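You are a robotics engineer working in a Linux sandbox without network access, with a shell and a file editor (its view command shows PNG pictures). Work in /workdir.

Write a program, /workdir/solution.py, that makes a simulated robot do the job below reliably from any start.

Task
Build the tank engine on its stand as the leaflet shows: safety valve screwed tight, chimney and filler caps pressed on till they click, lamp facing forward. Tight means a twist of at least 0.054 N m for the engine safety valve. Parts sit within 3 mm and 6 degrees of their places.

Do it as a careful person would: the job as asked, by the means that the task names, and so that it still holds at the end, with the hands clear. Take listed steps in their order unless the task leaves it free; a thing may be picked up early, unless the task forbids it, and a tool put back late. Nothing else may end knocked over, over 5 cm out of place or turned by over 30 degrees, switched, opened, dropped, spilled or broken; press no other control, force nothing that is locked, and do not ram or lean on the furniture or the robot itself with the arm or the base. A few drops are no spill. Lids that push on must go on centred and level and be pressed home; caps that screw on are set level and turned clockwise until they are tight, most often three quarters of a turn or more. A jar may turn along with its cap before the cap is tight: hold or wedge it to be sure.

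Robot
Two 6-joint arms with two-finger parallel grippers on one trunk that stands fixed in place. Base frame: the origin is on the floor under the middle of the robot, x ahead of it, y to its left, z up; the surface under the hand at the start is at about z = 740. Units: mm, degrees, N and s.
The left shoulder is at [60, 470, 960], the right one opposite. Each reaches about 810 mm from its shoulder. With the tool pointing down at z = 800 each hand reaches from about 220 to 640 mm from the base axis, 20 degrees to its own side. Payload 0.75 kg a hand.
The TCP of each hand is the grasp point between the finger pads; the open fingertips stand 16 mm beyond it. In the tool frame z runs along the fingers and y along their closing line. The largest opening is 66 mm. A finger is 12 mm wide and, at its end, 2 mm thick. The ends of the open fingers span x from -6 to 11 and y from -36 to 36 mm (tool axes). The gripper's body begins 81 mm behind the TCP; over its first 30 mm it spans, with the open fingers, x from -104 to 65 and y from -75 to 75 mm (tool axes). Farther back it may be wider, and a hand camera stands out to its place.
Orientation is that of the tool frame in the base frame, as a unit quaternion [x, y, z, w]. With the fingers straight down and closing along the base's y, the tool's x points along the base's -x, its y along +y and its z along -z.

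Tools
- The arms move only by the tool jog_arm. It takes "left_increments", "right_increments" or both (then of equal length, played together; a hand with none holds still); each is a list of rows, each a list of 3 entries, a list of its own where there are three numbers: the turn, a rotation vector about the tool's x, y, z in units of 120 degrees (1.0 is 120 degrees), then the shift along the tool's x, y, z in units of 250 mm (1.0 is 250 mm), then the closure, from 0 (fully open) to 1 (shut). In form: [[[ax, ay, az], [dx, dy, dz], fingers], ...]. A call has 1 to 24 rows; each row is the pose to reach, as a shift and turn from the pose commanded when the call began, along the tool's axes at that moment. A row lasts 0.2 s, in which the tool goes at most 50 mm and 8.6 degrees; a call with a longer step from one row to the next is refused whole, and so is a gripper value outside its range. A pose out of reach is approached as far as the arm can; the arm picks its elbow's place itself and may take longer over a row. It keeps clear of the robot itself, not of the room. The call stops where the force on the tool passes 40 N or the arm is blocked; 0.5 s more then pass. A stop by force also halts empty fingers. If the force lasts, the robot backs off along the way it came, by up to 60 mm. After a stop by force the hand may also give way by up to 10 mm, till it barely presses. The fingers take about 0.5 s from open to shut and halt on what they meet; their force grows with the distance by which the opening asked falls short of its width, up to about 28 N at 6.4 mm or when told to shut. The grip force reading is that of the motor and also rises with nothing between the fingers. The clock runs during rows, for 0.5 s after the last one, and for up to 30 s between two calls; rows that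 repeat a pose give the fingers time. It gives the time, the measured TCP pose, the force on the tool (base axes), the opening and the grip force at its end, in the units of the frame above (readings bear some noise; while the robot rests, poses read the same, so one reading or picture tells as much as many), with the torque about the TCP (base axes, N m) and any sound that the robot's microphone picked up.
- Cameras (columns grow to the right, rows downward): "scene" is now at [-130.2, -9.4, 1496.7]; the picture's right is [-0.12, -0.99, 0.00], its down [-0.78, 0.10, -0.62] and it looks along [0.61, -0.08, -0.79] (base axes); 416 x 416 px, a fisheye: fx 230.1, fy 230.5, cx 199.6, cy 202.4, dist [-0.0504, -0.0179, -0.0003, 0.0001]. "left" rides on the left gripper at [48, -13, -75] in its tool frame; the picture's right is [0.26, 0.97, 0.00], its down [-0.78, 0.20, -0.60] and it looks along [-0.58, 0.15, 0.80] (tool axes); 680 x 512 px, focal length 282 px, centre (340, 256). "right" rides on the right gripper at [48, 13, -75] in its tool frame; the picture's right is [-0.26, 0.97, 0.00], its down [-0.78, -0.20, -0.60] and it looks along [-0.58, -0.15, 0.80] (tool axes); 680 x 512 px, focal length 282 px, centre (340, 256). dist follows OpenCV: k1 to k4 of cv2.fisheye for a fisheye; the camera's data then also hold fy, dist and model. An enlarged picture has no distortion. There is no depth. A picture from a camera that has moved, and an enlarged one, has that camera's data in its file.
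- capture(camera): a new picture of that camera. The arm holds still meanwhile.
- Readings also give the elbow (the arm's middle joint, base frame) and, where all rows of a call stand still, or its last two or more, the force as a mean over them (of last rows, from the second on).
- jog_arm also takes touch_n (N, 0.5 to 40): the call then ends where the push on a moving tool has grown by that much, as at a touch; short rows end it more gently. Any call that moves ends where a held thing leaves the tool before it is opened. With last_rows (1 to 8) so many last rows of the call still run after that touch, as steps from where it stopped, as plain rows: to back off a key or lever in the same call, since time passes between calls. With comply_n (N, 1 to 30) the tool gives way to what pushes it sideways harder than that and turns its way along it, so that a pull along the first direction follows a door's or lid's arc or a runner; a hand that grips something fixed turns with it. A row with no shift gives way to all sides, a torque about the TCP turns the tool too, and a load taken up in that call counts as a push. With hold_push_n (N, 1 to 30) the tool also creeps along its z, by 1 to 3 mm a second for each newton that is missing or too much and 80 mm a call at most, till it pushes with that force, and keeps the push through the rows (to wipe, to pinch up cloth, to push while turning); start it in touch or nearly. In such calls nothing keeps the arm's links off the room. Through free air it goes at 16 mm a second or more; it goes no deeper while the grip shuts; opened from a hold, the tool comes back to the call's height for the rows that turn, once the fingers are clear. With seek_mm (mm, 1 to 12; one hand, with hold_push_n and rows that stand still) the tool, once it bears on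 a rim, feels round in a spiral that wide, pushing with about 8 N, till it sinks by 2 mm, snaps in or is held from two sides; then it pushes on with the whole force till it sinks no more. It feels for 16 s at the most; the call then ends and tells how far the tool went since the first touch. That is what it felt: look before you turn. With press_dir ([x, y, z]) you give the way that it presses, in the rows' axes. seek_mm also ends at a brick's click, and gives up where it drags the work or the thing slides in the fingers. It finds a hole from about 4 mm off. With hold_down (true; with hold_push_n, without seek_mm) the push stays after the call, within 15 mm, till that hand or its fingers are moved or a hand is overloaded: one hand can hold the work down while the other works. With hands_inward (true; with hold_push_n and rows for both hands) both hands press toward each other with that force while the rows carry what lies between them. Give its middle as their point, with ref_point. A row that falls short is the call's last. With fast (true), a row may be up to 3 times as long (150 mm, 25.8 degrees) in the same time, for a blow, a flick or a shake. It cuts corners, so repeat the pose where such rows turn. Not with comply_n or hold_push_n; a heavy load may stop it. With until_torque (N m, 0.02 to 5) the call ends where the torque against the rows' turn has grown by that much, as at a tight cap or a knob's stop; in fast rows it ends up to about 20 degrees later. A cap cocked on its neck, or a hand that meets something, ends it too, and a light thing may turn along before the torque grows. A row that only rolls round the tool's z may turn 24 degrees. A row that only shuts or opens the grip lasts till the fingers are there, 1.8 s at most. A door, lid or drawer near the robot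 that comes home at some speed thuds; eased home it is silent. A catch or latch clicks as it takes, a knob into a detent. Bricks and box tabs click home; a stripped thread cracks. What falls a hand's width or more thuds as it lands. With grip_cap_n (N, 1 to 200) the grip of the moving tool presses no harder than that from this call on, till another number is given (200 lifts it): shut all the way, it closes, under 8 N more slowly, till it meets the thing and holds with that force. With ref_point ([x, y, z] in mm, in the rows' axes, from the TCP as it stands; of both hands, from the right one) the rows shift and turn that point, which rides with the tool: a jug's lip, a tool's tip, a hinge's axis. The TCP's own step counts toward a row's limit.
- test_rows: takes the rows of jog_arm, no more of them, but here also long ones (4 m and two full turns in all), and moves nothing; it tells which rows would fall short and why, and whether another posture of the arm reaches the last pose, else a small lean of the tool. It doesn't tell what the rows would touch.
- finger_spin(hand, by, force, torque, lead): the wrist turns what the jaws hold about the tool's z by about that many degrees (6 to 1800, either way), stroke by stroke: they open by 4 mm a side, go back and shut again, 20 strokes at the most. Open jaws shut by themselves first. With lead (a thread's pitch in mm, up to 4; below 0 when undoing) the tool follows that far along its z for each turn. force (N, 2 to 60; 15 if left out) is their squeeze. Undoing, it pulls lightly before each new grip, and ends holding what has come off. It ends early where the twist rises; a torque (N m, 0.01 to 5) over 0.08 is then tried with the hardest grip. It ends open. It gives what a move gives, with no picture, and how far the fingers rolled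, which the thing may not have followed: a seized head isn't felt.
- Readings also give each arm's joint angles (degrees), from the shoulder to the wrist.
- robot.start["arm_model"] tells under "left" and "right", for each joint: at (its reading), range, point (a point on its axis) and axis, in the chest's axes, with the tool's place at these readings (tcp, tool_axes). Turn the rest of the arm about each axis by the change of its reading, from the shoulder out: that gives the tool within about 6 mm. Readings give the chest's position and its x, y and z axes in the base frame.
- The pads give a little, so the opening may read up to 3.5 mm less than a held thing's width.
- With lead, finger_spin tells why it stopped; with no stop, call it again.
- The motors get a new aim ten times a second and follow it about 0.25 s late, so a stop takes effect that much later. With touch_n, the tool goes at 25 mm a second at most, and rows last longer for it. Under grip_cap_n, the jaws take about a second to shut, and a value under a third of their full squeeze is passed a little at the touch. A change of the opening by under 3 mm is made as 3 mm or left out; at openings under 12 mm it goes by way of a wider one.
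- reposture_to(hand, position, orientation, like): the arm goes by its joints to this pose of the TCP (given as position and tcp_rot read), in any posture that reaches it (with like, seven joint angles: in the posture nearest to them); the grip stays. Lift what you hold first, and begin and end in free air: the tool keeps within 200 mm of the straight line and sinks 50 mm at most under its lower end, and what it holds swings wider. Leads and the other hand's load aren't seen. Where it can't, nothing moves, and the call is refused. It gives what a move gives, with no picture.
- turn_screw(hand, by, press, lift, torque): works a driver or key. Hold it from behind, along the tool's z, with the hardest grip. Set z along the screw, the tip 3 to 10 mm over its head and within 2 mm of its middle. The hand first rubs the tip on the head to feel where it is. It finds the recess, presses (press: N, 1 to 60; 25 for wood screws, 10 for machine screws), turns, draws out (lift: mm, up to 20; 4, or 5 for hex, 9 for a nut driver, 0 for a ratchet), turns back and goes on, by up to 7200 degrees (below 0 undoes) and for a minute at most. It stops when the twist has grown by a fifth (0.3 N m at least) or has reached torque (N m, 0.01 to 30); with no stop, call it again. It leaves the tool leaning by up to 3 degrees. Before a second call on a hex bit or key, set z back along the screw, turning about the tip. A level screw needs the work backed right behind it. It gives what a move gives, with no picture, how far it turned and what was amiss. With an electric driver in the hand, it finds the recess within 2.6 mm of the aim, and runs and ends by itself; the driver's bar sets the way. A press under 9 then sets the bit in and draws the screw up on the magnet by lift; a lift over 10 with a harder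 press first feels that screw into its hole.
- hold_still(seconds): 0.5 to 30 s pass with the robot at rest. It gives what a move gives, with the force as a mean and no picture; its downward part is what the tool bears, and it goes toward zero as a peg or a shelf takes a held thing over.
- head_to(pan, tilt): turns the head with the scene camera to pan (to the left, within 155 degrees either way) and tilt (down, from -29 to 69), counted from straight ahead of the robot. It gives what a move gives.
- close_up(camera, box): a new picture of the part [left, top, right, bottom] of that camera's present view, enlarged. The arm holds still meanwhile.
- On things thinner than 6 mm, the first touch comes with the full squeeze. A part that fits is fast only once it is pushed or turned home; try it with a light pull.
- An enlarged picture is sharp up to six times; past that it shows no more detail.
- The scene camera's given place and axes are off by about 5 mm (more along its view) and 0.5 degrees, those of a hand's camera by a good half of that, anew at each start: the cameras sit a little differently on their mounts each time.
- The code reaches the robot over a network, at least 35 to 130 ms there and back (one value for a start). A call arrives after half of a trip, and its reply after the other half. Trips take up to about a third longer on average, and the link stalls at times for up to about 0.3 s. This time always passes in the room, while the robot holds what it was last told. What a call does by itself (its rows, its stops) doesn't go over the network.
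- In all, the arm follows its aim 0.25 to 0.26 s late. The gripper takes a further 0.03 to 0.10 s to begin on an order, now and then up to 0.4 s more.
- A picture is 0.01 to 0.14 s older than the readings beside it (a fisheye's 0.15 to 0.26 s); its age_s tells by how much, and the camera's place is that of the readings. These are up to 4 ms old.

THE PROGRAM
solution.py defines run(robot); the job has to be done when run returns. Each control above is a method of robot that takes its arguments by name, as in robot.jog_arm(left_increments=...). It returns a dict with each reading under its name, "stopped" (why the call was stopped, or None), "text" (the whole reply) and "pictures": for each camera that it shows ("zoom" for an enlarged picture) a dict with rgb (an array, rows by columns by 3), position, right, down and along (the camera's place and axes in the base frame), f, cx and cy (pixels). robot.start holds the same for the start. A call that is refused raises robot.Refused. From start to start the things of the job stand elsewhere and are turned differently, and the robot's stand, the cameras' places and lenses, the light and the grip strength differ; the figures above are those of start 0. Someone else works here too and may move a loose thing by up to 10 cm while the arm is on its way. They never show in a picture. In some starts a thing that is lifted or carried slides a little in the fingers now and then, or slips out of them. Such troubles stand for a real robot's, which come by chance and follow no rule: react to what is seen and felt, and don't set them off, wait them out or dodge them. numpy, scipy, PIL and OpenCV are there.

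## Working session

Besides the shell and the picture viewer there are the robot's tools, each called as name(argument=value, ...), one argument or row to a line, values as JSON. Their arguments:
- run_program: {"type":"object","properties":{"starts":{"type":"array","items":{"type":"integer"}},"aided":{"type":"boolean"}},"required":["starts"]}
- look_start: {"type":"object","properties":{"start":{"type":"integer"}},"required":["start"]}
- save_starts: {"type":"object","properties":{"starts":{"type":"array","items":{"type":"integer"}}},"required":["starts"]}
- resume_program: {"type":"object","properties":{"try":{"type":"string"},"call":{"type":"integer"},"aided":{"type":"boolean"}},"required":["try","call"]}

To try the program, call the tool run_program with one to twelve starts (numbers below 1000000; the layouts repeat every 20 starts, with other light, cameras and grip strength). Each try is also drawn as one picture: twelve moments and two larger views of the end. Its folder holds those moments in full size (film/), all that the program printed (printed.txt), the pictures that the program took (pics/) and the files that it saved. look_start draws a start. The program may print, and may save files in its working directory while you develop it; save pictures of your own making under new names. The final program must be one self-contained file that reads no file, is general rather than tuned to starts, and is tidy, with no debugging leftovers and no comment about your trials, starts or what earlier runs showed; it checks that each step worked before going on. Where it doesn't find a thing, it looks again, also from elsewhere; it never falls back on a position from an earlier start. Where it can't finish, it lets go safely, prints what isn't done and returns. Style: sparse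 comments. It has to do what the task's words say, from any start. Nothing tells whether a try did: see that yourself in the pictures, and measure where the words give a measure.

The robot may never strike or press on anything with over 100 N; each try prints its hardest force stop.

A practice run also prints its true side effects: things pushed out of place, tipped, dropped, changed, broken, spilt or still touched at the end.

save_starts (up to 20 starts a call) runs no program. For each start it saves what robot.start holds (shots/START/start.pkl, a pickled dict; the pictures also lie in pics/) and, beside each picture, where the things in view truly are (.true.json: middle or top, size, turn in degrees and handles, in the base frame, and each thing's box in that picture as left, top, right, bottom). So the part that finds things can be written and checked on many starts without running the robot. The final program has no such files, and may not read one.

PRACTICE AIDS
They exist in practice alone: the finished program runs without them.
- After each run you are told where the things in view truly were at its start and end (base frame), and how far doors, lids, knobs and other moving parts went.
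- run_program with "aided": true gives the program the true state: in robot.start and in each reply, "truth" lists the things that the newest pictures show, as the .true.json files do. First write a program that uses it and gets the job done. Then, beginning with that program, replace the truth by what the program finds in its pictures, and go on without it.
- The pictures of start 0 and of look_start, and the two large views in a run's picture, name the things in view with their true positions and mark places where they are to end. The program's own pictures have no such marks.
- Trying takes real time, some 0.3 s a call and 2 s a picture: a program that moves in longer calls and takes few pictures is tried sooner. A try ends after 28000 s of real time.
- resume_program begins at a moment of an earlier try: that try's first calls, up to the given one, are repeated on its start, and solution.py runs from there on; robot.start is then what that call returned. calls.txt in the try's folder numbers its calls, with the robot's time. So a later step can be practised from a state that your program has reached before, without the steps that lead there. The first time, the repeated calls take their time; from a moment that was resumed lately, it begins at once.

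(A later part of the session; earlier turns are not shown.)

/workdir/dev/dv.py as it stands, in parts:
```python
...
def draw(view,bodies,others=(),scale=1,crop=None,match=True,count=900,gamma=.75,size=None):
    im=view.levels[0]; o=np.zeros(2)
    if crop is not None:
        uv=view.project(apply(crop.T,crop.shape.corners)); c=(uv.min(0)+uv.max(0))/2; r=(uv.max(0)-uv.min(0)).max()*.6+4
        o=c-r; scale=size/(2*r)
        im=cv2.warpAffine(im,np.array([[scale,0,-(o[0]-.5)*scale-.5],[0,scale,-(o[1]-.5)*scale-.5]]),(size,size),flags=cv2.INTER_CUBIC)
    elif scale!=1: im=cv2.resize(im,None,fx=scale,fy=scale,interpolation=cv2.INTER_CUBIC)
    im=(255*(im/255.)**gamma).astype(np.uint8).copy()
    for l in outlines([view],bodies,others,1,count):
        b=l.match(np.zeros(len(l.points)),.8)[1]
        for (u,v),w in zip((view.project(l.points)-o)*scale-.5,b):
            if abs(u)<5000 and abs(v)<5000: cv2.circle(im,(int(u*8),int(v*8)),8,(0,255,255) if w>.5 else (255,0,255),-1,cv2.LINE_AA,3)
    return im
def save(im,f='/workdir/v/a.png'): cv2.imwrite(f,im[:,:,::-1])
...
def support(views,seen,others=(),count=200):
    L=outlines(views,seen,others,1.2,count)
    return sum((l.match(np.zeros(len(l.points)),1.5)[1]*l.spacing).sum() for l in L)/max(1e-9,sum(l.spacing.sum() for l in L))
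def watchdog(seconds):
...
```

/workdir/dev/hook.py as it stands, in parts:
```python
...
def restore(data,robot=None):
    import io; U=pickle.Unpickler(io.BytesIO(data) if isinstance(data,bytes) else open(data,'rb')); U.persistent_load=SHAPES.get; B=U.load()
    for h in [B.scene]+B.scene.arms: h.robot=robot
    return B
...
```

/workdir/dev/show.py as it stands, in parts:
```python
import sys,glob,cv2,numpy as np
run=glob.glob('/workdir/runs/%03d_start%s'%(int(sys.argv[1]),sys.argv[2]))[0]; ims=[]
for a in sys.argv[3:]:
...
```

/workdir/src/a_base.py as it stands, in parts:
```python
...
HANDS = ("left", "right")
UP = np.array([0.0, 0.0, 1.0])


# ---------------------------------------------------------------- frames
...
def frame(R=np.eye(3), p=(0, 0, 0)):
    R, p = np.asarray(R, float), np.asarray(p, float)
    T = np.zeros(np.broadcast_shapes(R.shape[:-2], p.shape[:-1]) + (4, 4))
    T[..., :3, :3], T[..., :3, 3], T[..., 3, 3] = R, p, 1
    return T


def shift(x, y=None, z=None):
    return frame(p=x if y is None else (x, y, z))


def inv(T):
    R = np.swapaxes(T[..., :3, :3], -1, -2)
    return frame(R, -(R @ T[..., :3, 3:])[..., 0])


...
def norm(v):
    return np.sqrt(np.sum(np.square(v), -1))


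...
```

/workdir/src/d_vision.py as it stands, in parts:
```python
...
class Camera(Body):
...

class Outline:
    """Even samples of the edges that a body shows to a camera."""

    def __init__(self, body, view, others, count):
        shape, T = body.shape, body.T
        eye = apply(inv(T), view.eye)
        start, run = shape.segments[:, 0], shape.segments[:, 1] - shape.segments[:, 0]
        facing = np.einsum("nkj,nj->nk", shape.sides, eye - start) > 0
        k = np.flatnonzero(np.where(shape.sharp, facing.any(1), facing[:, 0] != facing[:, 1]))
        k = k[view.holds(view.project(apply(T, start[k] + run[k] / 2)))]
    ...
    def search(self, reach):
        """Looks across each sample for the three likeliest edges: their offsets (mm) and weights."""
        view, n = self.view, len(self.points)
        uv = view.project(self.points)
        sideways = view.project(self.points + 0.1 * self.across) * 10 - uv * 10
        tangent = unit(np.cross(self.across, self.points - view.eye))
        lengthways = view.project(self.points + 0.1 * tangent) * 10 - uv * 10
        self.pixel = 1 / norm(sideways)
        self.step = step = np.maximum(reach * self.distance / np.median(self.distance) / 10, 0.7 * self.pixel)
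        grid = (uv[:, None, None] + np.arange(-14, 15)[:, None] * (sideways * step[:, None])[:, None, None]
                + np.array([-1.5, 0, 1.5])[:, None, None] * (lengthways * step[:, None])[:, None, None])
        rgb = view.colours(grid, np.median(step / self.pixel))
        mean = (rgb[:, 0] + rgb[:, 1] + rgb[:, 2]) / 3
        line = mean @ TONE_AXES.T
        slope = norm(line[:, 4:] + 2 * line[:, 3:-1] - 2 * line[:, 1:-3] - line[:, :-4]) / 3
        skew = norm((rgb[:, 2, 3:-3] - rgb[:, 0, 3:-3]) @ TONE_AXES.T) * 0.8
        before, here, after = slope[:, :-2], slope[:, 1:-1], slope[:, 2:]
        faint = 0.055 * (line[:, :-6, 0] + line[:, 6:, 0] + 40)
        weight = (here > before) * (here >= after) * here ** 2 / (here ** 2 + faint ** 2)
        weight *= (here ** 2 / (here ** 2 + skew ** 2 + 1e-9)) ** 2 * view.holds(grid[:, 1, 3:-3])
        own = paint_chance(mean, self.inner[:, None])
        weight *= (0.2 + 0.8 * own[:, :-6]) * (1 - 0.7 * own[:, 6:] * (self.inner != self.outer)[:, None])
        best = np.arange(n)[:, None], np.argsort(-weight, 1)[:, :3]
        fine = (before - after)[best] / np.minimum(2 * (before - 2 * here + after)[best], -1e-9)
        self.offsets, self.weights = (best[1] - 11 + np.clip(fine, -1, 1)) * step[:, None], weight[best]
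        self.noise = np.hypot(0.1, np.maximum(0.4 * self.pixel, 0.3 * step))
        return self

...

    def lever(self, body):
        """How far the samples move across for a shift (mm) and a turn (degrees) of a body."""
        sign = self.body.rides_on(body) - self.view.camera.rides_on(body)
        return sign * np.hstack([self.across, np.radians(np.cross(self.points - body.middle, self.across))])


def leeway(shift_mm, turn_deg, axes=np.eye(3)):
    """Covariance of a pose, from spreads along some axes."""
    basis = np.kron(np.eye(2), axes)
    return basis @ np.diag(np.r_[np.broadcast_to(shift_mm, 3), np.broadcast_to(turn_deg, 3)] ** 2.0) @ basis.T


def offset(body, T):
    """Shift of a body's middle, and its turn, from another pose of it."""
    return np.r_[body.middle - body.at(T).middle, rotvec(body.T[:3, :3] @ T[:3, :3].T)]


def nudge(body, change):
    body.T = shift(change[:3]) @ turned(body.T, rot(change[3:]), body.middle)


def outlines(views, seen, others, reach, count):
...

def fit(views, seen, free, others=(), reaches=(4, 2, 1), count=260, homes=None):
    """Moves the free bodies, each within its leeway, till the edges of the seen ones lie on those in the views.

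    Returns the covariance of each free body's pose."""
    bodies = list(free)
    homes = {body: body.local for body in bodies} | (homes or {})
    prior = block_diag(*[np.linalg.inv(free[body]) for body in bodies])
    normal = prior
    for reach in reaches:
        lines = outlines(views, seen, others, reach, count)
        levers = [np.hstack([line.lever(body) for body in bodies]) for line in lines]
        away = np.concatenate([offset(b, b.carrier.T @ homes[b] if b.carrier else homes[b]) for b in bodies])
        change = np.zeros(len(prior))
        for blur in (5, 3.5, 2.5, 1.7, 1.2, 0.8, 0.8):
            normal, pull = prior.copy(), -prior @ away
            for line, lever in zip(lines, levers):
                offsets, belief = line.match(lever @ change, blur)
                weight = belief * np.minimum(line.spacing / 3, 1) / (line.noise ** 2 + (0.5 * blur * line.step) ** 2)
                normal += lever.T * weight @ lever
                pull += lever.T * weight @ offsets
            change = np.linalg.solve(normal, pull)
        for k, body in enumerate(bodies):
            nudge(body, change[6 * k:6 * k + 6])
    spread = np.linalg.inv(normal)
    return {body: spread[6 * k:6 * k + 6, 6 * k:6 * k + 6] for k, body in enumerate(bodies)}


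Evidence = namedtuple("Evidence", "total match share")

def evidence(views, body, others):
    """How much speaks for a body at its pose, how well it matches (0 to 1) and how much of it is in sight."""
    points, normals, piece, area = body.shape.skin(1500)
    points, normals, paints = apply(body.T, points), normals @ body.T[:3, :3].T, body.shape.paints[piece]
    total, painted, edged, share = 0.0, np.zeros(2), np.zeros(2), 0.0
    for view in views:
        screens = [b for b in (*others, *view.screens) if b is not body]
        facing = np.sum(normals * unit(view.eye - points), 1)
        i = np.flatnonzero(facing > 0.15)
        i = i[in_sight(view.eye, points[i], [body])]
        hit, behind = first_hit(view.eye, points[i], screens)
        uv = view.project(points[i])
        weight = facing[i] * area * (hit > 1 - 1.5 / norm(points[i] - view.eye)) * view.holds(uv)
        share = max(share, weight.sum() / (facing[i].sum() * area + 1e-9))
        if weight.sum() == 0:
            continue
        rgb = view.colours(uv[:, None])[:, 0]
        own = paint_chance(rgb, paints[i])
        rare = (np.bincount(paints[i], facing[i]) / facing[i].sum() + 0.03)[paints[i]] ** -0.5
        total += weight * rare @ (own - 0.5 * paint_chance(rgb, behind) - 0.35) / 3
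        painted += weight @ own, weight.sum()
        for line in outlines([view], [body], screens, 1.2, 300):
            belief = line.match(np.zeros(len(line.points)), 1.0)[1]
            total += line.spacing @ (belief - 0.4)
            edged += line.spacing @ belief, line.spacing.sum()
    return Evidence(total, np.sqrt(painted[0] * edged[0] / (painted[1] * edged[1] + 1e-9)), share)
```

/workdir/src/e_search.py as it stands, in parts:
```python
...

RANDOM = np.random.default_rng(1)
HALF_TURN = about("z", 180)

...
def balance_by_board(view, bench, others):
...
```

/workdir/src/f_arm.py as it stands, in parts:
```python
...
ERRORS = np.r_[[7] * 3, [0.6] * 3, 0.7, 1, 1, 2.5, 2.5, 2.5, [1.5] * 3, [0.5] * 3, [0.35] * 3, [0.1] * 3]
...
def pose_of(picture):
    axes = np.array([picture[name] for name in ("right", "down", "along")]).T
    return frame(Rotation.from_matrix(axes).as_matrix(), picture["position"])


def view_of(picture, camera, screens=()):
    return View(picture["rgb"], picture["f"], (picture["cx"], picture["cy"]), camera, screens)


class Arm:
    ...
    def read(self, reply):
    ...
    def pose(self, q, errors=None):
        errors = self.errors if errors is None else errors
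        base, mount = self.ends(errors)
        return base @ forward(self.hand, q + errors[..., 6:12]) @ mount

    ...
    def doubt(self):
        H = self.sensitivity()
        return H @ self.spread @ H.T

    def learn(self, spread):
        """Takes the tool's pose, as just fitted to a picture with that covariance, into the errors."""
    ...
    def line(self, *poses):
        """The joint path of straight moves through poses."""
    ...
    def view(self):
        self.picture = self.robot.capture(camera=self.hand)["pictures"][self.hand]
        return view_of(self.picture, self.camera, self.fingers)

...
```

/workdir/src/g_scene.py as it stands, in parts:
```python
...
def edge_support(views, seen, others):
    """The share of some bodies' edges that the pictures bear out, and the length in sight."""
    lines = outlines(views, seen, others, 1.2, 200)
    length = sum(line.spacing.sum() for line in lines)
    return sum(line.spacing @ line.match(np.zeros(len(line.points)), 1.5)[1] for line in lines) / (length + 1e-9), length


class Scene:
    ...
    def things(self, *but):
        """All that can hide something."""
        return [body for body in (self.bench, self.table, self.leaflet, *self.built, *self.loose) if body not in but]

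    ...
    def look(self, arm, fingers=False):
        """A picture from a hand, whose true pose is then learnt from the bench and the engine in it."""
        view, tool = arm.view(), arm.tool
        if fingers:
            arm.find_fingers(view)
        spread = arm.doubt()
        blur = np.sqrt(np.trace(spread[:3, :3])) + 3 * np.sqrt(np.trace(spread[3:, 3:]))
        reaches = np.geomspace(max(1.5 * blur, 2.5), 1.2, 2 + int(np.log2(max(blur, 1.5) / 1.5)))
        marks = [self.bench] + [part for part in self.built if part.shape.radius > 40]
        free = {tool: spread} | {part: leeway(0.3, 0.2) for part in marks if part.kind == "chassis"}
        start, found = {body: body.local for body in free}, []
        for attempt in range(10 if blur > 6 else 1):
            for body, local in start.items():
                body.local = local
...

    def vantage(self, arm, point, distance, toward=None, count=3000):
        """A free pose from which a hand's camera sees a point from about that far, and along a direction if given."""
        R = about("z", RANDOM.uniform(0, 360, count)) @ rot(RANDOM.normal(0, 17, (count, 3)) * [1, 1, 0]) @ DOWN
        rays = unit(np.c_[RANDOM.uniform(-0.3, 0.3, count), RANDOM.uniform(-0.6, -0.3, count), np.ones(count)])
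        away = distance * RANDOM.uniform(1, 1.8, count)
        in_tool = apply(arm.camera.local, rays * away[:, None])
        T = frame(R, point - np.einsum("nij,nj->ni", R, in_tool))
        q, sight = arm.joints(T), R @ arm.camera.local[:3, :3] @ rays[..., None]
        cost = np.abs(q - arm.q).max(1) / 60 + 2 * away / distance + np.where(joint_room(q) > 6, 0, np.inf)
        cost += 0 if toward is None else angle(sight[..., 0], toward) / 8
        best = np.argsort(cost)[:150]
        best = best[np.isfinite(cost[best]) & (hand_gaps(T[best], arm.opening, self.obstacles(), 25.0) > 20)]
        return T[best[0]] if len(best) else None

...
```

View /workdir/v/a.png

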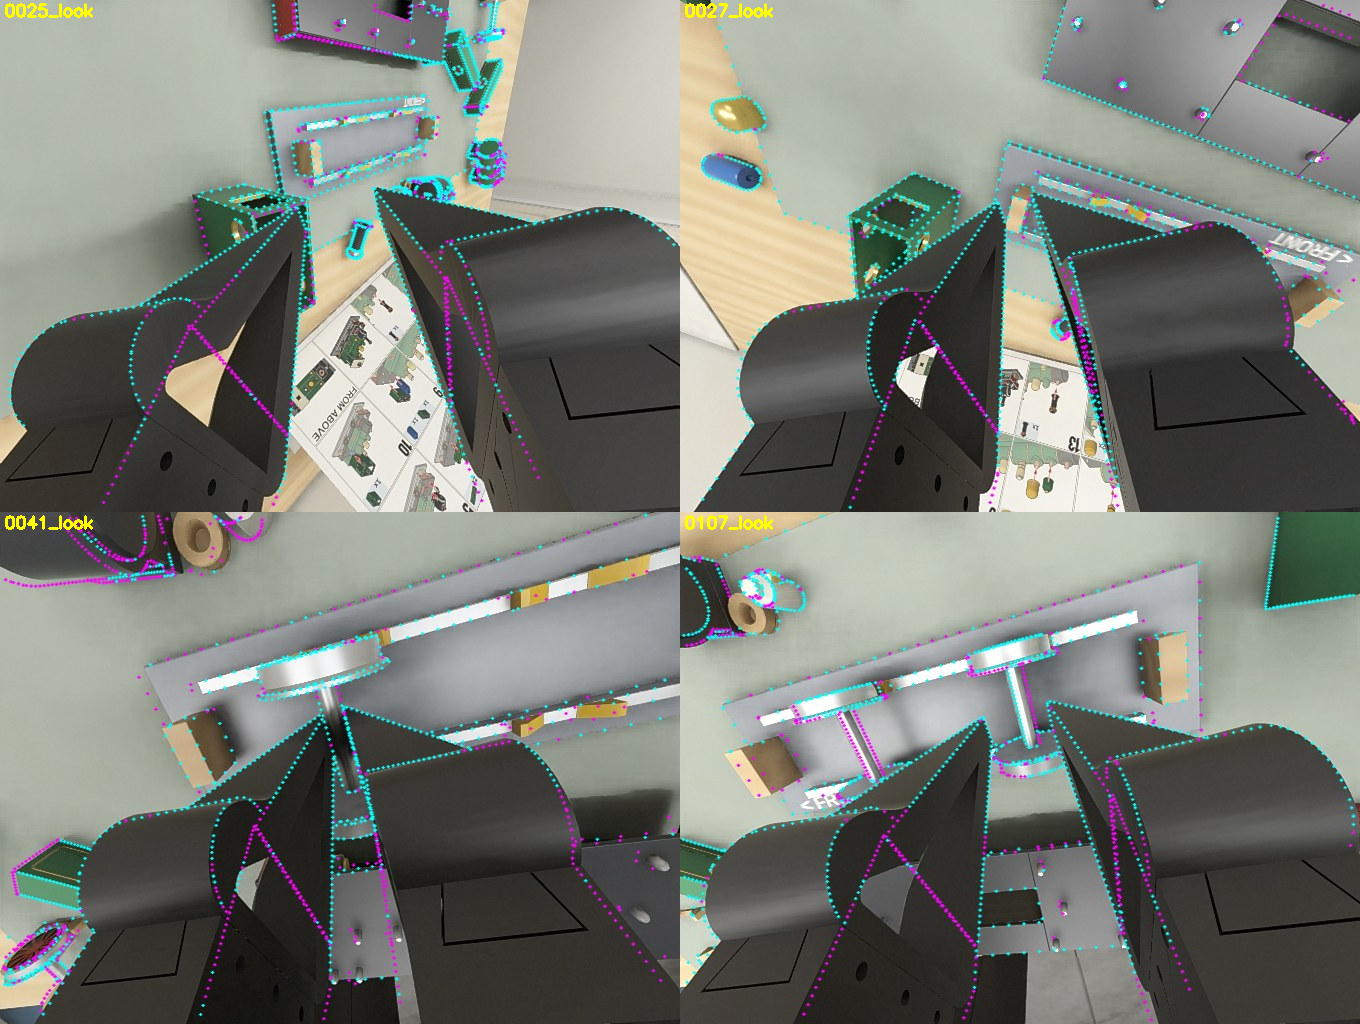

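```bash
cd /workdir; cat > dev/replay.py <<'E'
from hook import *
import re
def rundir(r,s): return glob.glob('/workdir/runs/%03d_start%s'%(int(r),s))[0]
def picture(d,n):
    f=glob.glob(d+'/pics/%03d_*.json'%n)[0]; p=json.load(open(f)); p['rgb']=cv2.imread(f[:-4]+'png')[:,:,::-1].copy(); p['name']=f.split('_')[-1][:-5]; return p
def looks(r,s):
    d=rundir(r,s)
    for f in sorted(glob.glob(d+'/s/*_look.pkl')):
        n=int(os.path.basename(f)[:4]); B=restore(f); p=picture(d,n); arm=B.scene.arms[HANDS.index(p['name'])]; arm.picture=p
        yield n,B,arm,view_of(p,arm.camera,arm.fingers)
def zoomed(d,n,arm):
    z=picture(d,n); c=Camera(frame((inv(pose_of(arm.picture))@pose_of(z))[:3,:3]),arm.camera); c.balance=arm.camera.balance; return view_of(z,c,arm.fingers)
E
cat > dev/lk.py <<'E'
from replay import *
from scipy.optimize import least_squares
D=[]
for n,B,arm,v in looks(sys.argv[1],sys.argv[2]):
    if arm.hand!=sys.argv[3]: continue
    S=B.scene; T0=arm.tool.T; s0=edge_support([v],[S.bench],S.things(S.bench)); sd=np.sqrt(np.diag(arm.doubt()))
    c=fit([v],[S.bench],{arm.tool:leeway(6,1.5)},S.things(S.bench),(10,6,3,1.5,1.2),400)[arm.tool]
    print(n,'sup %.2f %.0f -> %.2f'%(*s0,edge_support([v],[S.bench],S.things(S.bench))[0]),offset(arm.tool,T0).round(1),'sd',np.sqrt(np.diag(c)).round(2),'P',sd[:3].round(2))
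    D.append((n,arm.q,arm.tool.T@arm.camera.local,c))
cl=arm.camera.local
def res(e):
    e=np.r_[e,np.zeros(6)]; out=[e[:18]/ERRORS[:18]]
    for n,q,C,c in D:
        out.append(np.linalg.solve(np.linalg.cholesky(4*c+leeway(.3,.08)),offset(arm.tool.at(C@inv(cl)),arm.pose(q,e))))
    return np.concatenate(out)
r=least_squares(res,arm.errors[:18],loss='soft_l1'); print(r.x.round(1)); print(arm.errors[:18].round(1))
for n,q,C,c in D: print(n,offset(arm.tool.at(C@inv(cl)),arm.pose(q,np.r_[r.x,np.zeros(6)])).round(2))
E
cd dev; python3 lk.py 22 0 right
```

```text
Traceback (most recent call last):
  File "/workdir/dev/lk.py", line 4, in <module>
    for n,B,arm,v in looks(sys.argv[1],sys.argv[2]):
                     ~~~~~^^^^^^^^^^^^^^^^^^^^^^^^^
  File "/workdir/dev/replay.py", line 9, in looks
    n=int(os.path.basename(f)[:4]); B=restore(f); p=picture(d,n); arm=B.scene.arms[HANDS.index(p['name'])]; arm.picture=p
                                                    ~~~~~~~^^^^^
  File "/workdir/dev/replay.py", line 5, in picture
    f=glob.glob(d+'/pics/%03d_*.json'%n)[0]; p=json.load(open(f)); p['rgb']=cv2.imread(f[:-4]+'png')[:,:,::-1].copy(); p['name']=f.split('_')[-1][:-5]; return p
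      ~~~~~~~~~~~~~~~~~~~~~~~~~~~~~~~~~~^^^
IndexError: list index out of range
```

```bash
cd /workdir; ls runs/022_start0/pics/*.png | xargs -n1 basename | tr '\n' ' '; echo; grep -n "capture\|close_up" runs/022_start0/calls.txt | awk '{printf "%s ",$1}' | cut -c1-900; ls runs/022_start0/s | head -5
```

```text
000_left.png 000_right.png 000_scene.png 004_scene.png 005_zoom.png 006_zoom.png 007_zoom.png 008_zoom.png 009_zoom.png 010_zoom.png 011_zoom.png 012_zoom.png 013_zoom.png 014_zoom.png 017_left.png 019_left.png 022_left.png 026_right.png 028_right.png 031_right.png 033_right.png 034_zoom.png 043_right.png 044_zoom.png 048_right.png 049_zoom.png 063_right.png 064_zoom.png 072_right.png 073_zoom.png 087_right.png 088_zoom.png 101_right.png 102_zoom.png 105_right.png 106_zoom.png 114_right.png 115_zoom.png 118_right.png 119_zoom.png 127_right.png 128_zoom.png 132_right.png 140_right.png 143_right.png 151_right.png 154_scene.png 155_zoom.png 156_zoom.png 157_zoom.png 158_zoom.png 159_zoom.png 160_zoom.png 161_zoom.png 162_zoom.png 163_zoom.png 164_zoom.png 
4:4 5:5 6:6 7:7 8:8 9:9 10:10 11:11 12:12 13:13 14:14 16:16 18:18 20:20 23:23 25:25 27:27 29:29 30:30 37:37 38:38 41:41 42:42 53:53 54:54 61:61 62:62 73:73 74:74 85:85 86:86 88:88 89:89 96:96 97:97 99:99 100:100 107:107 108:108 111:111 118:118 120:120 127:127 130:130 131:131 132:132 133:133 134:134 135:135 136:136 137:137 138:138 139:139 140:140 
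0016_look.pkl
0018_look.pkl
0020_look.pkl
0023_look.pkl
0025_look.pkl
```

```bash
cd /workdir; python3 - <<'E'
s=open('dev/replay.py').read()
s=s.replace("""def picture(d,n):
    f=glob.glob(d+'/pics/%03d_*.json'%n)[0];""","""@cache
def picmap(d):
    F=sorted((f for f in glob.glob(d+'/pics/*.json') if not os.path.basename(f).startswith('000') and 'true' not in f),key=lambda f:int(os.path.basename(f).split('_')[0]))
    N=[int(l.split()[0]) for l in open(d+'/calls.txt') if 'capture' in l or 'close_up' in l]
    return dict(zip(N[::-1],F[::-1]))
def picture(d,n):
    f=picmap(d)[n];""")
open('dev/replay.py','w').write(s)
E
cd dev; python3 lk.py 22 0 right
```

```text
23 sup 0.83 936 -> 0.84 [-0.1 -0.5 -0.2  0.1 -0.   0.1] sd [0.5  0.84 0.32 0.11 0.09 0.08] P [0.61 1.02 0.39]
25 sup 0.79 2655 -> 0.80 [ 0.5  0.1  0.2 -0.   0.1 -0. ] sd [0.55 0.2  0.48 0.05 0.12 0.03] P [0.58 0.23 0.52]
27 sup 0.78 1833 -> 0.78 [-0.3  0.1 -0.  -0.  -0.   0. ] sd [0.42 0.22 0.15 0.03 0.09 0.03] P [0.42 0.24 0.16]
29 sup 0.81 1070 -> 0.81 [ 0.2 -0.2  0.3  0.1  0.1  0. ] sd [0.16 0.29 0.23 0.04 0.06 0.03] P [0.2  0.31 0.33]
37 sup 0.84 870 -> 0.86 [ 0.1 -0.2  0.   0.   0.   0. ] sd [0.14 0.26 0.17 0.04 0.06 0.03] P [0.12 0.24 0.15]
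41 sup 0.64 1450 -> 0.71 [ 7.3  4.6 -0.8 -0.6  2.3  0. ] sd [0.36 0.21 0.1  0.05 0.11 0.02] P [0.38 0.24 0.12]
53 sup 0.64 1434 -> 0.71 [ 6.4  4.8 -1.1 -0.7  2.   0. ] sd [0.31 0.22 0.09 0.05 0.09 0.02] P [0.28 0.2  0.1 ]
61 sup 0.69 1485 -> 0.73 [ 5.5  4.7 -1.5 -0.7  1.8 -0. ] sd [0.3  0.22 0.09 0.05 0.09 0.02] P [0.25 0.19 0.11]
73 sup 0.67 1514 -> 0.73 [ 5.8  4.7 -1.5 -0.7  1.8 -0. ] sd [0.33 0.21 0.09 0.05 0.1  0.02] P [0.28 0.25 0.13]
85 sup 0.63 1601 -> 0.73 [-0.3  4.7 -0.3 -0.1 -0.1  0. ] sd [0.33 0.21 0.12 0.04 0.09 0.02] P [0.35 0.33 0.17]
88 sup 0.91 440 -> 0.91 [-0.6  0.4 -0.  -0.1 -0.2  0. ] sd [0.5  0.23 0.15 0.07 0.16 0.04] P [0.32 0.21 0.15]
96 sup 0.91 370 -> 0.91 [ 0.   0.2  0.  -0.   0.  -0. ] sd [0.45 0.25 0.12 0.09 0.16 0.04] P [0.27 0.18 0.11]
99 sup 0.77 1286 -> 0.76 [-0.   0.5  0.1 -0.1 -0.   0. ] sd [0.15 0.16 0.09 0.03 0.04 0.02] P [0.18 0.17 0.1 ]
107 sup 0.75 1335 -> 0.72 [-4.5  4.9 -1.3 -1.2 -1.3  0.1] sd [0.32 0.38 0.19 0.08 0.08 0.02] P [0.2  0.22 0.16]
111 sup 0.86 861 -> 0.87 [-0.1  0.1 -0.  -0.  -0.  -0. ] sd [0.69 0.19 0.16 0.03 0.15 0.03] P [0.41 0.16 0.11]
118 sup 0.80 408 -> 0.82 [-1.4  0.  -0.3 -0.  -0.3 -0. ] sd [0.98 1.98 0.31 0.07 0.23 0.04] P [0.38 0.34 0.11]
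120 sup 0.82 500 -> 0.79 [ 1.3 -3.6  1.2  0.4  0.1 -0.4] sd [0.7  4.36 0.54 0.22 0.16 0.21] P [0.38 0.44 0.18]
127 sup 0.55 442 -> 0.46 [ 1.8  7.9 -0.6  0.3  0.4 -0.3] sd [2.85 0.98 1.03 0.29 0.54 0.24] P [0.45 0.44 0.24]
[-2.1 -2.8  2.4  0.2  0.  -0.5 -0.7  0.5 -0.5  2.3 -2.2  0.6  0.4  0.8  0.6  0.3 -0.2  0. ]
[-2.1 -3.1  0.7  0.2 -0.1 -0.6 -0.6  0.4 -0.5  2.3 -2.   0.6  0.3  1.2  0.6  0.4 -0.2  0. ]
23 [-1.34 -0.98 -1.13  0.18 -0.28  0.14]
25 [ 0.91 -0.28  2.8  -0.25  0.19 -0.05]
27 [-1.26  1.71 -1.31 -0.22 -0.36 -0.06]
29 [-0.06 -0.41 -0.29 -0.01 -0.07  0.05]
37 [-0.05 -0.62  0.38 -0.   -0.04  0.01]
41 [ 7.1   1.2   0.1  -0.42  2.13 -0.11]
53 [ 6.63  1.84  0.34 -0.61  2.05 -0.04]
61 [ 5.49  1.66 -0.16 -0.57  1.8  -0.13]
73 [ 5.96  1.97 -0.15 -0.58  1.87 -0.1 ]
85 [-0.27  1.97  0.97 -0.05 -0.07  0.02]
88 [-0.7   0.01 -0.13 -0.   -0.2   0.05]
96 [ 0.27 -0.04  0.43  0.02  0.03  0.05]
99 [-0.82  1.65  0.63 -0.12 -0.26  0.09]
107 [-5.63  6.08 -0.47 -1.22 -1.54  0.21]
111 [-0.27  0.09  0.15  0.03  0.08 -0.06]
118 [-1.71 -0.11  0.19  0.01 -0.35  0.01]
120 [ 1.07 -4.18  1.89  0.56 -0.01 -0.48]
127 [ 2.22  7.54  0.71  0.38  0.3  -0.28]
```

```bash
cd /workdir; python3 - <<'E'
s=open('src/d_vision.py').read()
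a=s.index('def fit(views'); b=s.index('Evidence = ')
s=s[:a]+'''def fit(views, seen, free, others=(), reaches=(4, 2, 1), count=260, homes=None, guesses=0):
    """Moves the free bodies, each within its leeway, till the edges of the seen ones lie on those in the views.

    Of so many guesses the best are followed up. Returns the covariance of each free body's pose."""
    bodies = list(free)
    homes = {body: body.local for body in bodies} | (homes or {})
    spread = block_diag(*[free[body] for body in bodies])
    prior = np.linalg.inv(spread)
    for reach in reaches:
        lines = outlines(views, seen, others, reach, count)
        if not lines:
            break
        edges = Edges(*[np.concatenate([getattr(line.edges, name) for line in lines]) for name in Edges._fields])
        lever = np.vstack([np.hstack([line.lever(body) for body in bodies]) for line in lines])
        away = np.concatenate([offset(b, b.carrier.T @ homes[b] if b.carrier else homes[b]) for b in bodies])

        def merit(changes, blur):
            seen_so = np.log(edges.chances(changes @ lever.T, blur).sum(-1) + 0.06) @ edges.worth
            return seen_so - 0.5 * np.sum((changes + away) @ prior * (changes + away), -1)

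        changes = np.zeros((1, len(prior)))
        if guesses:
            tries = 1.5 * RANDOM.multivariate_normal(np.zeros(len(prior)), spread, guesses) - away
            changes = np.vstack([changes, tries[np.argsort(-merit(tries, 2.5))[:11]]])
        for blur in (5, 3.5, 2.5, 1.7, 1.2, 0.8, 0.8)[2 if guesses else 0:]:
            offsets, belief = edges.match(changes @ lever.T, blur)
            pulls = lever.T * (belief * edges.worth / (edges.noise ** 2 + (0.5 * blur * edges.step) ** 2))[:, None]
            normals = prior + pulls @ lever
            changes = np.linalg.solve(normals, pulls @ offsets[..., None] - (prior @ away)[:, None])[..., 0]
        best, guesses = np.argmax(merit(changes, 1)), 0
        spread = np.linalg.inv(normals[best])
        for k, body in enumerate(bodies):
            nudge(body, changes[best, 6 * k:6 * k + 6])
    return {body: spread[6 * k:6 * k + 6, 6 * k:6 * k + 6] for k, body in enumerate(bodies)}


'''+s[b:]
a=s.index('        self.offsets, self.weights = '); b=s.index('    def lever(')
s=s[:a]+'''        self.edges = Edges((best[1] - 11 + np.clip(fine, -1, 1)) * step[:, None], weight[best], step,
                           np.hypot(0.1, np.maximum(0.4 * pixel, 0.3 * step)),
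                           np.minimum(self.spacing / 3, 1) * np.minimum(0.7 / pixel, 1) ** 3)
        return self

    def borne_out(self, blur=1.0):
        """The length of the edges that lie where they should."""
        return self.spacing @ self.edges.match(np.zeros(len(self.points)), blur)[1]

'''+s[b:]
s=s.replace("self.pixel = 1 /","pixel = 1 /").replace("self.step = step =","step =").replace("self.pixel","pixel")
s=s.replace('''class Outline:
''','''class Edges(namedtuple("Edges", "offsets weights step noise worth")):
    """For each sample of an outline, the likeliest edges across it in a picture."""

    def chances(self, moved, blur):
        width = np.maximum(blur * self.step, 1.3 * self.noise)
        return self.weights * np.exp(-0.5 * ((self.offsets - moved[..., None]) / width[:, None]) ** 2)

    def match(self, moved, blur):
        """The likely offset of each sample's edge, and the belief in it, once the samples have moved."""
        chances = self.chances(moved, blur)
        total = chances.sum(-1)
        return np.sum(chances * self.offsets, -1) / (total + 1e-12), total / (total + 0.06)


class Outline:
''')
s=s.replace("""            belief = line.match(np.zeros(len(line.points)), 1.0)[1]
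            total += line.spacing @ (belief - 0.4)
            edged += line.spacing @ belief, line.spacing.sum()
""","""            total += line.borne_out() - 0.4 * line.spacing.sum()
            edged += line.borne_out(), line.spacing.sum()
""")
open('src/d_vision.py','w').write(s)
s=open('src/e_search.py').read().replace("RANDOM = np.random.default_rng(1)\n",""); open('src/e_search.py','w').write(s)
s=open('src/a_base.py').read().replace("UP = np.array([0.0, 0.0, 1.0])\n","UP = np.array([0.0, 0.0, 1.0])\nRANDOM = np.random.default_rng(1)\n"); open('src/a_base.py','w').write(s)
s=open('src/g_scene.py').read()
s=s.replace("sum(line.spacing @ line.match(np.zeros(len(line.points)), 1.5)[1] for line in lines)","sum(line.borne_out(1.5) for line in lines)")
a=s.index('        spread = arm.doubt()'); b=s.index('    def vantage')
s=s[:a]+'''        self.locate(arm, view)
        return view

    def locate(self, arm, view):
        tool, spread = arm.tool, arm.doubt()
        blur = np.sqrt(np.trace(spread[:3, :3])) + 3 * np.sqrt(np.trace(spread[3:, 3:]))
        marks = [self.bench] + [part for part in self.built if part.shape.radius > 40]
        free = {tool: spread} | {part: leeway(0.3, 0.2) for part in marks if part.kind == "chassis"}
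        start, others = {body: body.local for body in free}, self.things(*marks)
        if blur > 6:
            large, found = marks + [part for part in self.loose if part.shape.radius > 25], []
            for attempt in range(10):
                tool.local = start[tool]
                nudge(tool, 0.8 * bool(attempt) * RANDOM.multivariate_normal(np.zeros(6), spread))
                fit([view], large, {tool: spread / 20}, (), np.geomspace(1.5 * blur, 2.5, 4), 100, start)
                found.append((edge_support([view], large, [])[0], tool.local))
                if found[-1][0] > 0.66:
                    break
            tool.local = max(found, key=lambda f: f[0])[1]
            spreads = fit([view], marks, free, others, (4, 2, 1.2), 400, start)
        else:
            spreads = fit([view], marks, free, others, (3 + 1.5 * blur, 2, 1.2), 400, start, guesses=400)
        if edge_support([view], marks, others)[0] > 0.5:
            arm.learn(spreads[tool])
            balance_by_board(view, self.bench, self.things(self.bench))
        else:
            for body, local in start.items():
                body.local = local

'''+s[b:]
s=s.replace("view, tool = arm.view(), arm.tool\n","view = arm.view()\n").replace("{tool: spread / 20}","{tool: 4 * spread}")
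open('src/g_scene.py','w').write(s)
s=open('dev/dv.py').read()
s=s.replace("b=l.match(","b=l.edges.match(").replace("(l.match(np.zeros(len(l.points)),1.5)[1]*l.spacing).sum()","l.borne_out(1.5)"); open('dev/dv.py','w').write(s)
E
cat > dev/lk.py <<'E'
from replay import *
for hand in sys.argv[3:]:
  err=None
  for n,B,arm,v in looks(sys.argv[1],sys.argv[2]):
    if arm.hand!=hand: continue
    S=B.scene; T0=arm.tool.T
    if err is None: err,spread,q=np.zeros(24),np.diag(ERRORS**2),arm.q
    kept=np.r_[np.ones(18),np.full(6,np.exp(-norm(q-arm.q)/25))]; q=arm.q
    arm.errors=err*kept; arm.spread=spread*np.outer(kept,kept)+np.diag((1-kept**2)*ERRORS**2); arm.tool.T=arm.pose(q); T1=arm.tool.T; P=np.sqrt(np.diag(arm.doubt())); t=time.process_time()
    S.locate(arm,v); err,spread=arm.errors,arm.spread
    print(n,'sup %.2f %4.0f'%edge_support([v],[S.bench],S.things(S.bench)),'P',P[:3].round(1),'step',offset(arm.tool,T1).round(1),'vs run',offset(arm.tool,T0)[:3].round(1),'%.2fs'%(time.process_time()-t))
E
cd dev; python3 lk.py 22 0 right left;  python3 lk.py 22 8 right left
```

```text
23 sup 0.83  936 P [ 8.6  9.3 11.2] step [ 0.5 -9.6  1.   1.8 -2.4 -3.5] vs run [-0.1 -0.1 -0.1] 0.10s
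25 sup 0.78 2633 P [2.1 2.7 3.4] step [ 1.  -0.9  4.   0.1 -0.2 -0. ] vs run [0.2 0.7 1. ] 0.12s
27 sup 0.79 1834 P [2.1 1.8 2.3] step [-0.6  4.2 -3.3  0.1  0.5  0.3] vs run [1.1 0.1 0.1] 0.03s
29 sup 0.85  973 P [1.3 1.1 1.7] step [-0.  -0.6  1.9  0.2 -0.   0.1] vs run [0.2 0.3 0.2] 0.03s
37 sup 0.84  870 P [0.3 0.4 0.3] step [-0.2 -0.4  0.6  0.1 -0.  -0. ] vs run [ 0.1  0.  -0.1] 0.03s
41 sup 0.61 1464 P [2.5 1.5 0.5] step [-1.1  0.4  1.1  0.3  0.1 -0. ] vs run [-0.3 -0.1  0.2] 0.03s
53 sup 0.65 1434 P [0.4 0.3 0.2] step [ 0.4  0.3  0.2 -0.   0.1 -0. ] vs run [-0.3 -0.2 -0. ] 0.03s
61 sup 0.69 1485 P [0.4 0.3 0.2] step [-0.3 -0.1 -0.1  0.   0.  -0.1] vs run [-0.3 -0.1 -0.1] 0.03s
73 sup 0.68 1497 P [0.3 0.2 0.1] step [0.2 0.1 0.1 0.  0.  0. ] vs run [-0.2 -0.3  0.1] 0.03s
85 sup 0.65 1589 P [0.3 0.3 0.2] step [ 0.2  0.2  0.  -0.   0.1  0.1] vs run [-0. -0.  0.] 0.03s
88 sup 0.91  440 P [0.6 0.7 0.5] step [ 0.1  3.9  0.8  0.  -0.2  0. ] vs run [-0.1  0.   0. ] 0.03s
96 sup 0.91  370 P [0.4 0.4 0.3] step [ 0.3  0.5  0.4 -0.1  0.   0. ] vs run [-0.   0.1 -0. ] 0.03s
99 sup 0.78 1286 P [0.6 0.5 0.4] step [-0.7  3.3  0.5 -0.1 -0.2  0.1] vs run [-0.   0.2  0.1] 0.03s
107 sup 0.75 1335 P [0.3 0.3 0.2] step [-0.1  0.3  0.4  0.1 -0.   0. ] vs run [0.1 0.1 0.1] 0.03s
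111 sup 0.86  870 P [0.6 0.6 0.4] step [-0.4  0.5  0.3 -0.   0.1 -0.1] vs run [ 0.1 -0.4 -0. ] 0.03s
118 sup 0.82  413 P [0.5 0.3 0.2] step [-0.2 -0.1  0.4  0.  -0.1  0. ] vs run [ 0.2 -0.4  0. ] 0.03s
120 sup 0.82  501 P [0.5 0.5 0.4] step [ 0.2 -0.2  0.2  0.1 -0.  -0.1] vs run [ 0.5 -0.   0.1] 0.03s
127 sup 0.56  442 P [0.5 0.5 0.4] step [ 0.5  0.1  0.8 -0.  -0.  -0. ] vs run [ 0.3 -0.   0. ] 0.03s
16 sup 0.81 3025 P [ 8.8  9.2 11.2] step [ 5.9  4.2  1.  -3.6  0.7  1.4] vs run [ 0.  -0.   0.5] 0.15s
18 sup 0.78 2793 P [2.1 2.8 3.1] step [ 0.5  0.1  1.8 -0.9 -0.4 -0.6] vs run [-0.  -0.3  0.1] 0.14s
20 sup 0.83  963 P [2.  1.2 2.2] step [-0.3 -0.  -0.5  0.   0.   0.1] vs run [-0.   0.1  0. ] 0.03s
23 sup 0.86  702 P [ 8.8  9.1 11.2] step [-5.3 14.3  0.6 -1.4 -1.8  0. ] vs run [ 0.2 -0.2  0.1] 0.10s
25 sup 0.76 2789 P [1.8 3.  3.6] step [ 0.8  2.1 -0.3 -1.1  1.5 -0.2] vs run [ 0.3  0.1 -0.1] 0.13s
27 sup 0.82 1212 P [2.5 1.2 2. ] step [-0.5  1.4 -1.2 -0.3 -0.1 -0.1] vs run [-0.   1.1 -1.6] 0.03s
87 sup 0.83  764 P [2.4 2.6 0.9] step [ 0.6  1.7  1.1  0.6  1.  -0.1] vs run [ 0.7 -0.3  0.2] 0.03s
96 sup 0.85  307 P [0.8 0.4 0.3] step [-0.6  0.1  0.2 -0.  -0.1 -0. ] vs run [ 0.6 -0.2  0.2] 0.03s
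98 sup 0.81  441 P [0.9 0.8 0.4] step [-0.4  0.1  0.2  0.  -0.1 -0.1] vs run [ 0.9 -0.5 -0.2] 0.03s
108 sup 0.88  395 P [0.7 0.6 0.4] step [-0.7  0.1 -0.1 -0.1 -0.  -0. ] vs run [ 0.7 -0.6 -0.4] 0.03s
118 sup 0.86  289 P [0.6 0.6 0.3] step [ 0.2 -0.1 -0.   0.  -0.   0. ] vs run [ 0.9 -0.9 -0.4] 0.03s
129 sup 0.58  465 P [0.6 0.5 0.3] step [-0.   0.1  0.2  0.  -0.   0. ] vs run [ 0.9 -0.7 -0.3] 0.03s
16 sup 0.84 3132 P [ 8.7  9.  10.6] step [-8.1  1.1 -0.2  1.6 -2.4 -4.9] vs run [0.2 0.1 0.2] 0.14s
18 sup 0.80 2403 P [1.8 3.  3.1] step [ 1.1 -1.2 -1.5  0.7  0.6  0.4] vs run [0.3 0.1 0. ] 0.12s
20 sup 0.84 2033 P [1.9 1.1 2.1] step [-1.3 -0.1 -0.4 -0.  -0.1 -0.1] vs run [ 0.  -0.3 -0.1] 0.03s
30 sup 0.90  410 P [2.3 2.1 1.3] step [-0.3 -1.   1.2  0.4 -0.   0.1] vs run [0. 0. 0.] 0.03s
38 sup 0.88  323 P [0.4 0.6 0.4] step [-0.3 -0.3  0.3  0.1 -0.1 -0. ] vs run [-0. -0.  0.] 0.03s
42 sup 0.72 1404 P [0.9 0.7 0.5] step [-1.1  0.3 -0.1 -0.  -0.1  0. ] vs run [0.1 0.1 0.1] 0.03s
52 sup 0.77 1690 P [0.5 0.5 0.4] step [ 0.2 -0.2  0.6 -0.   0.1 -0.1] vs run [-0.1 -0.4  0.1] 0.04s
55 sup 0.89  605 P [0.5 0.6 0.4] step [ 0.5 -0.5 -0.  -0.   0.2 -0.1] vs run [ 0.2 -0.1  0. ] 0.03s
59 sup 0.91  665 P [0.4 0.4 0.3] step [ 0.2 -0.4  0.2  0.1  0.1 -0.1] vs run [0.1 0.1 0. ] 0.03s
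67 sup 0.88  547 P [0.4 0.3 0.2] step [-0.1  0.3  0.  -0.  -0.   0. ] vs run [ 0.  -0.1  0. ] 0.03s
70 sup 0.83 1009 P [0.5 0.5 0.5] step [-0.4 -0.2  0.1 -0.  -0.1  0.1] vs run [-0.   0.  -0.1] 0.03s
82 sup 0.80 1096 P [0.4 0.3 0.3] step [-0.3 -0.1  0.1 -0.  -0.   0. ] vs run [-0.1  0.   0.1] 0.03s
```

```bash
cd /workdir/dev; cat > t.py <<'E'
from replay import *
ims=[]
for n,B,arm,v in looks(22,0):
    if n in(41,27):
        S=B.scene; T0=arm.tool.T
        for dy in ((0,4.6) if n==41 else (0,)):
            arm.tool.T=shift(0,dy,0)@T0
            if dy: fit([v],[S.bench],{arm.tool:leeway(1,.2)},S.things(S.bench),(2,1.2),400); print(offset(arm.tool,T0))
            print(n,edge_support([v],[S.bench],S.things(S.bench)))
            im=draw(v,[S.bench],S.things(S.bench),scale=2.6,count=900,gamma=1); ims.append(im[100:780] if n==41 else im[300:980])
save(np.vstack(ims))
E
python3 t.py
```

```text
27 (np.float64(0.778382178348315), np.float64(1833.09627407816))
41 (np.float64(0.6377084940610129), np.float64(1450.342993804909))
[ 0.2   5.19 -0.3  -0.26  0.09  0.11]
41 (np.float64(0.7829369115676063), np.float64(1390.6236344562572))
```

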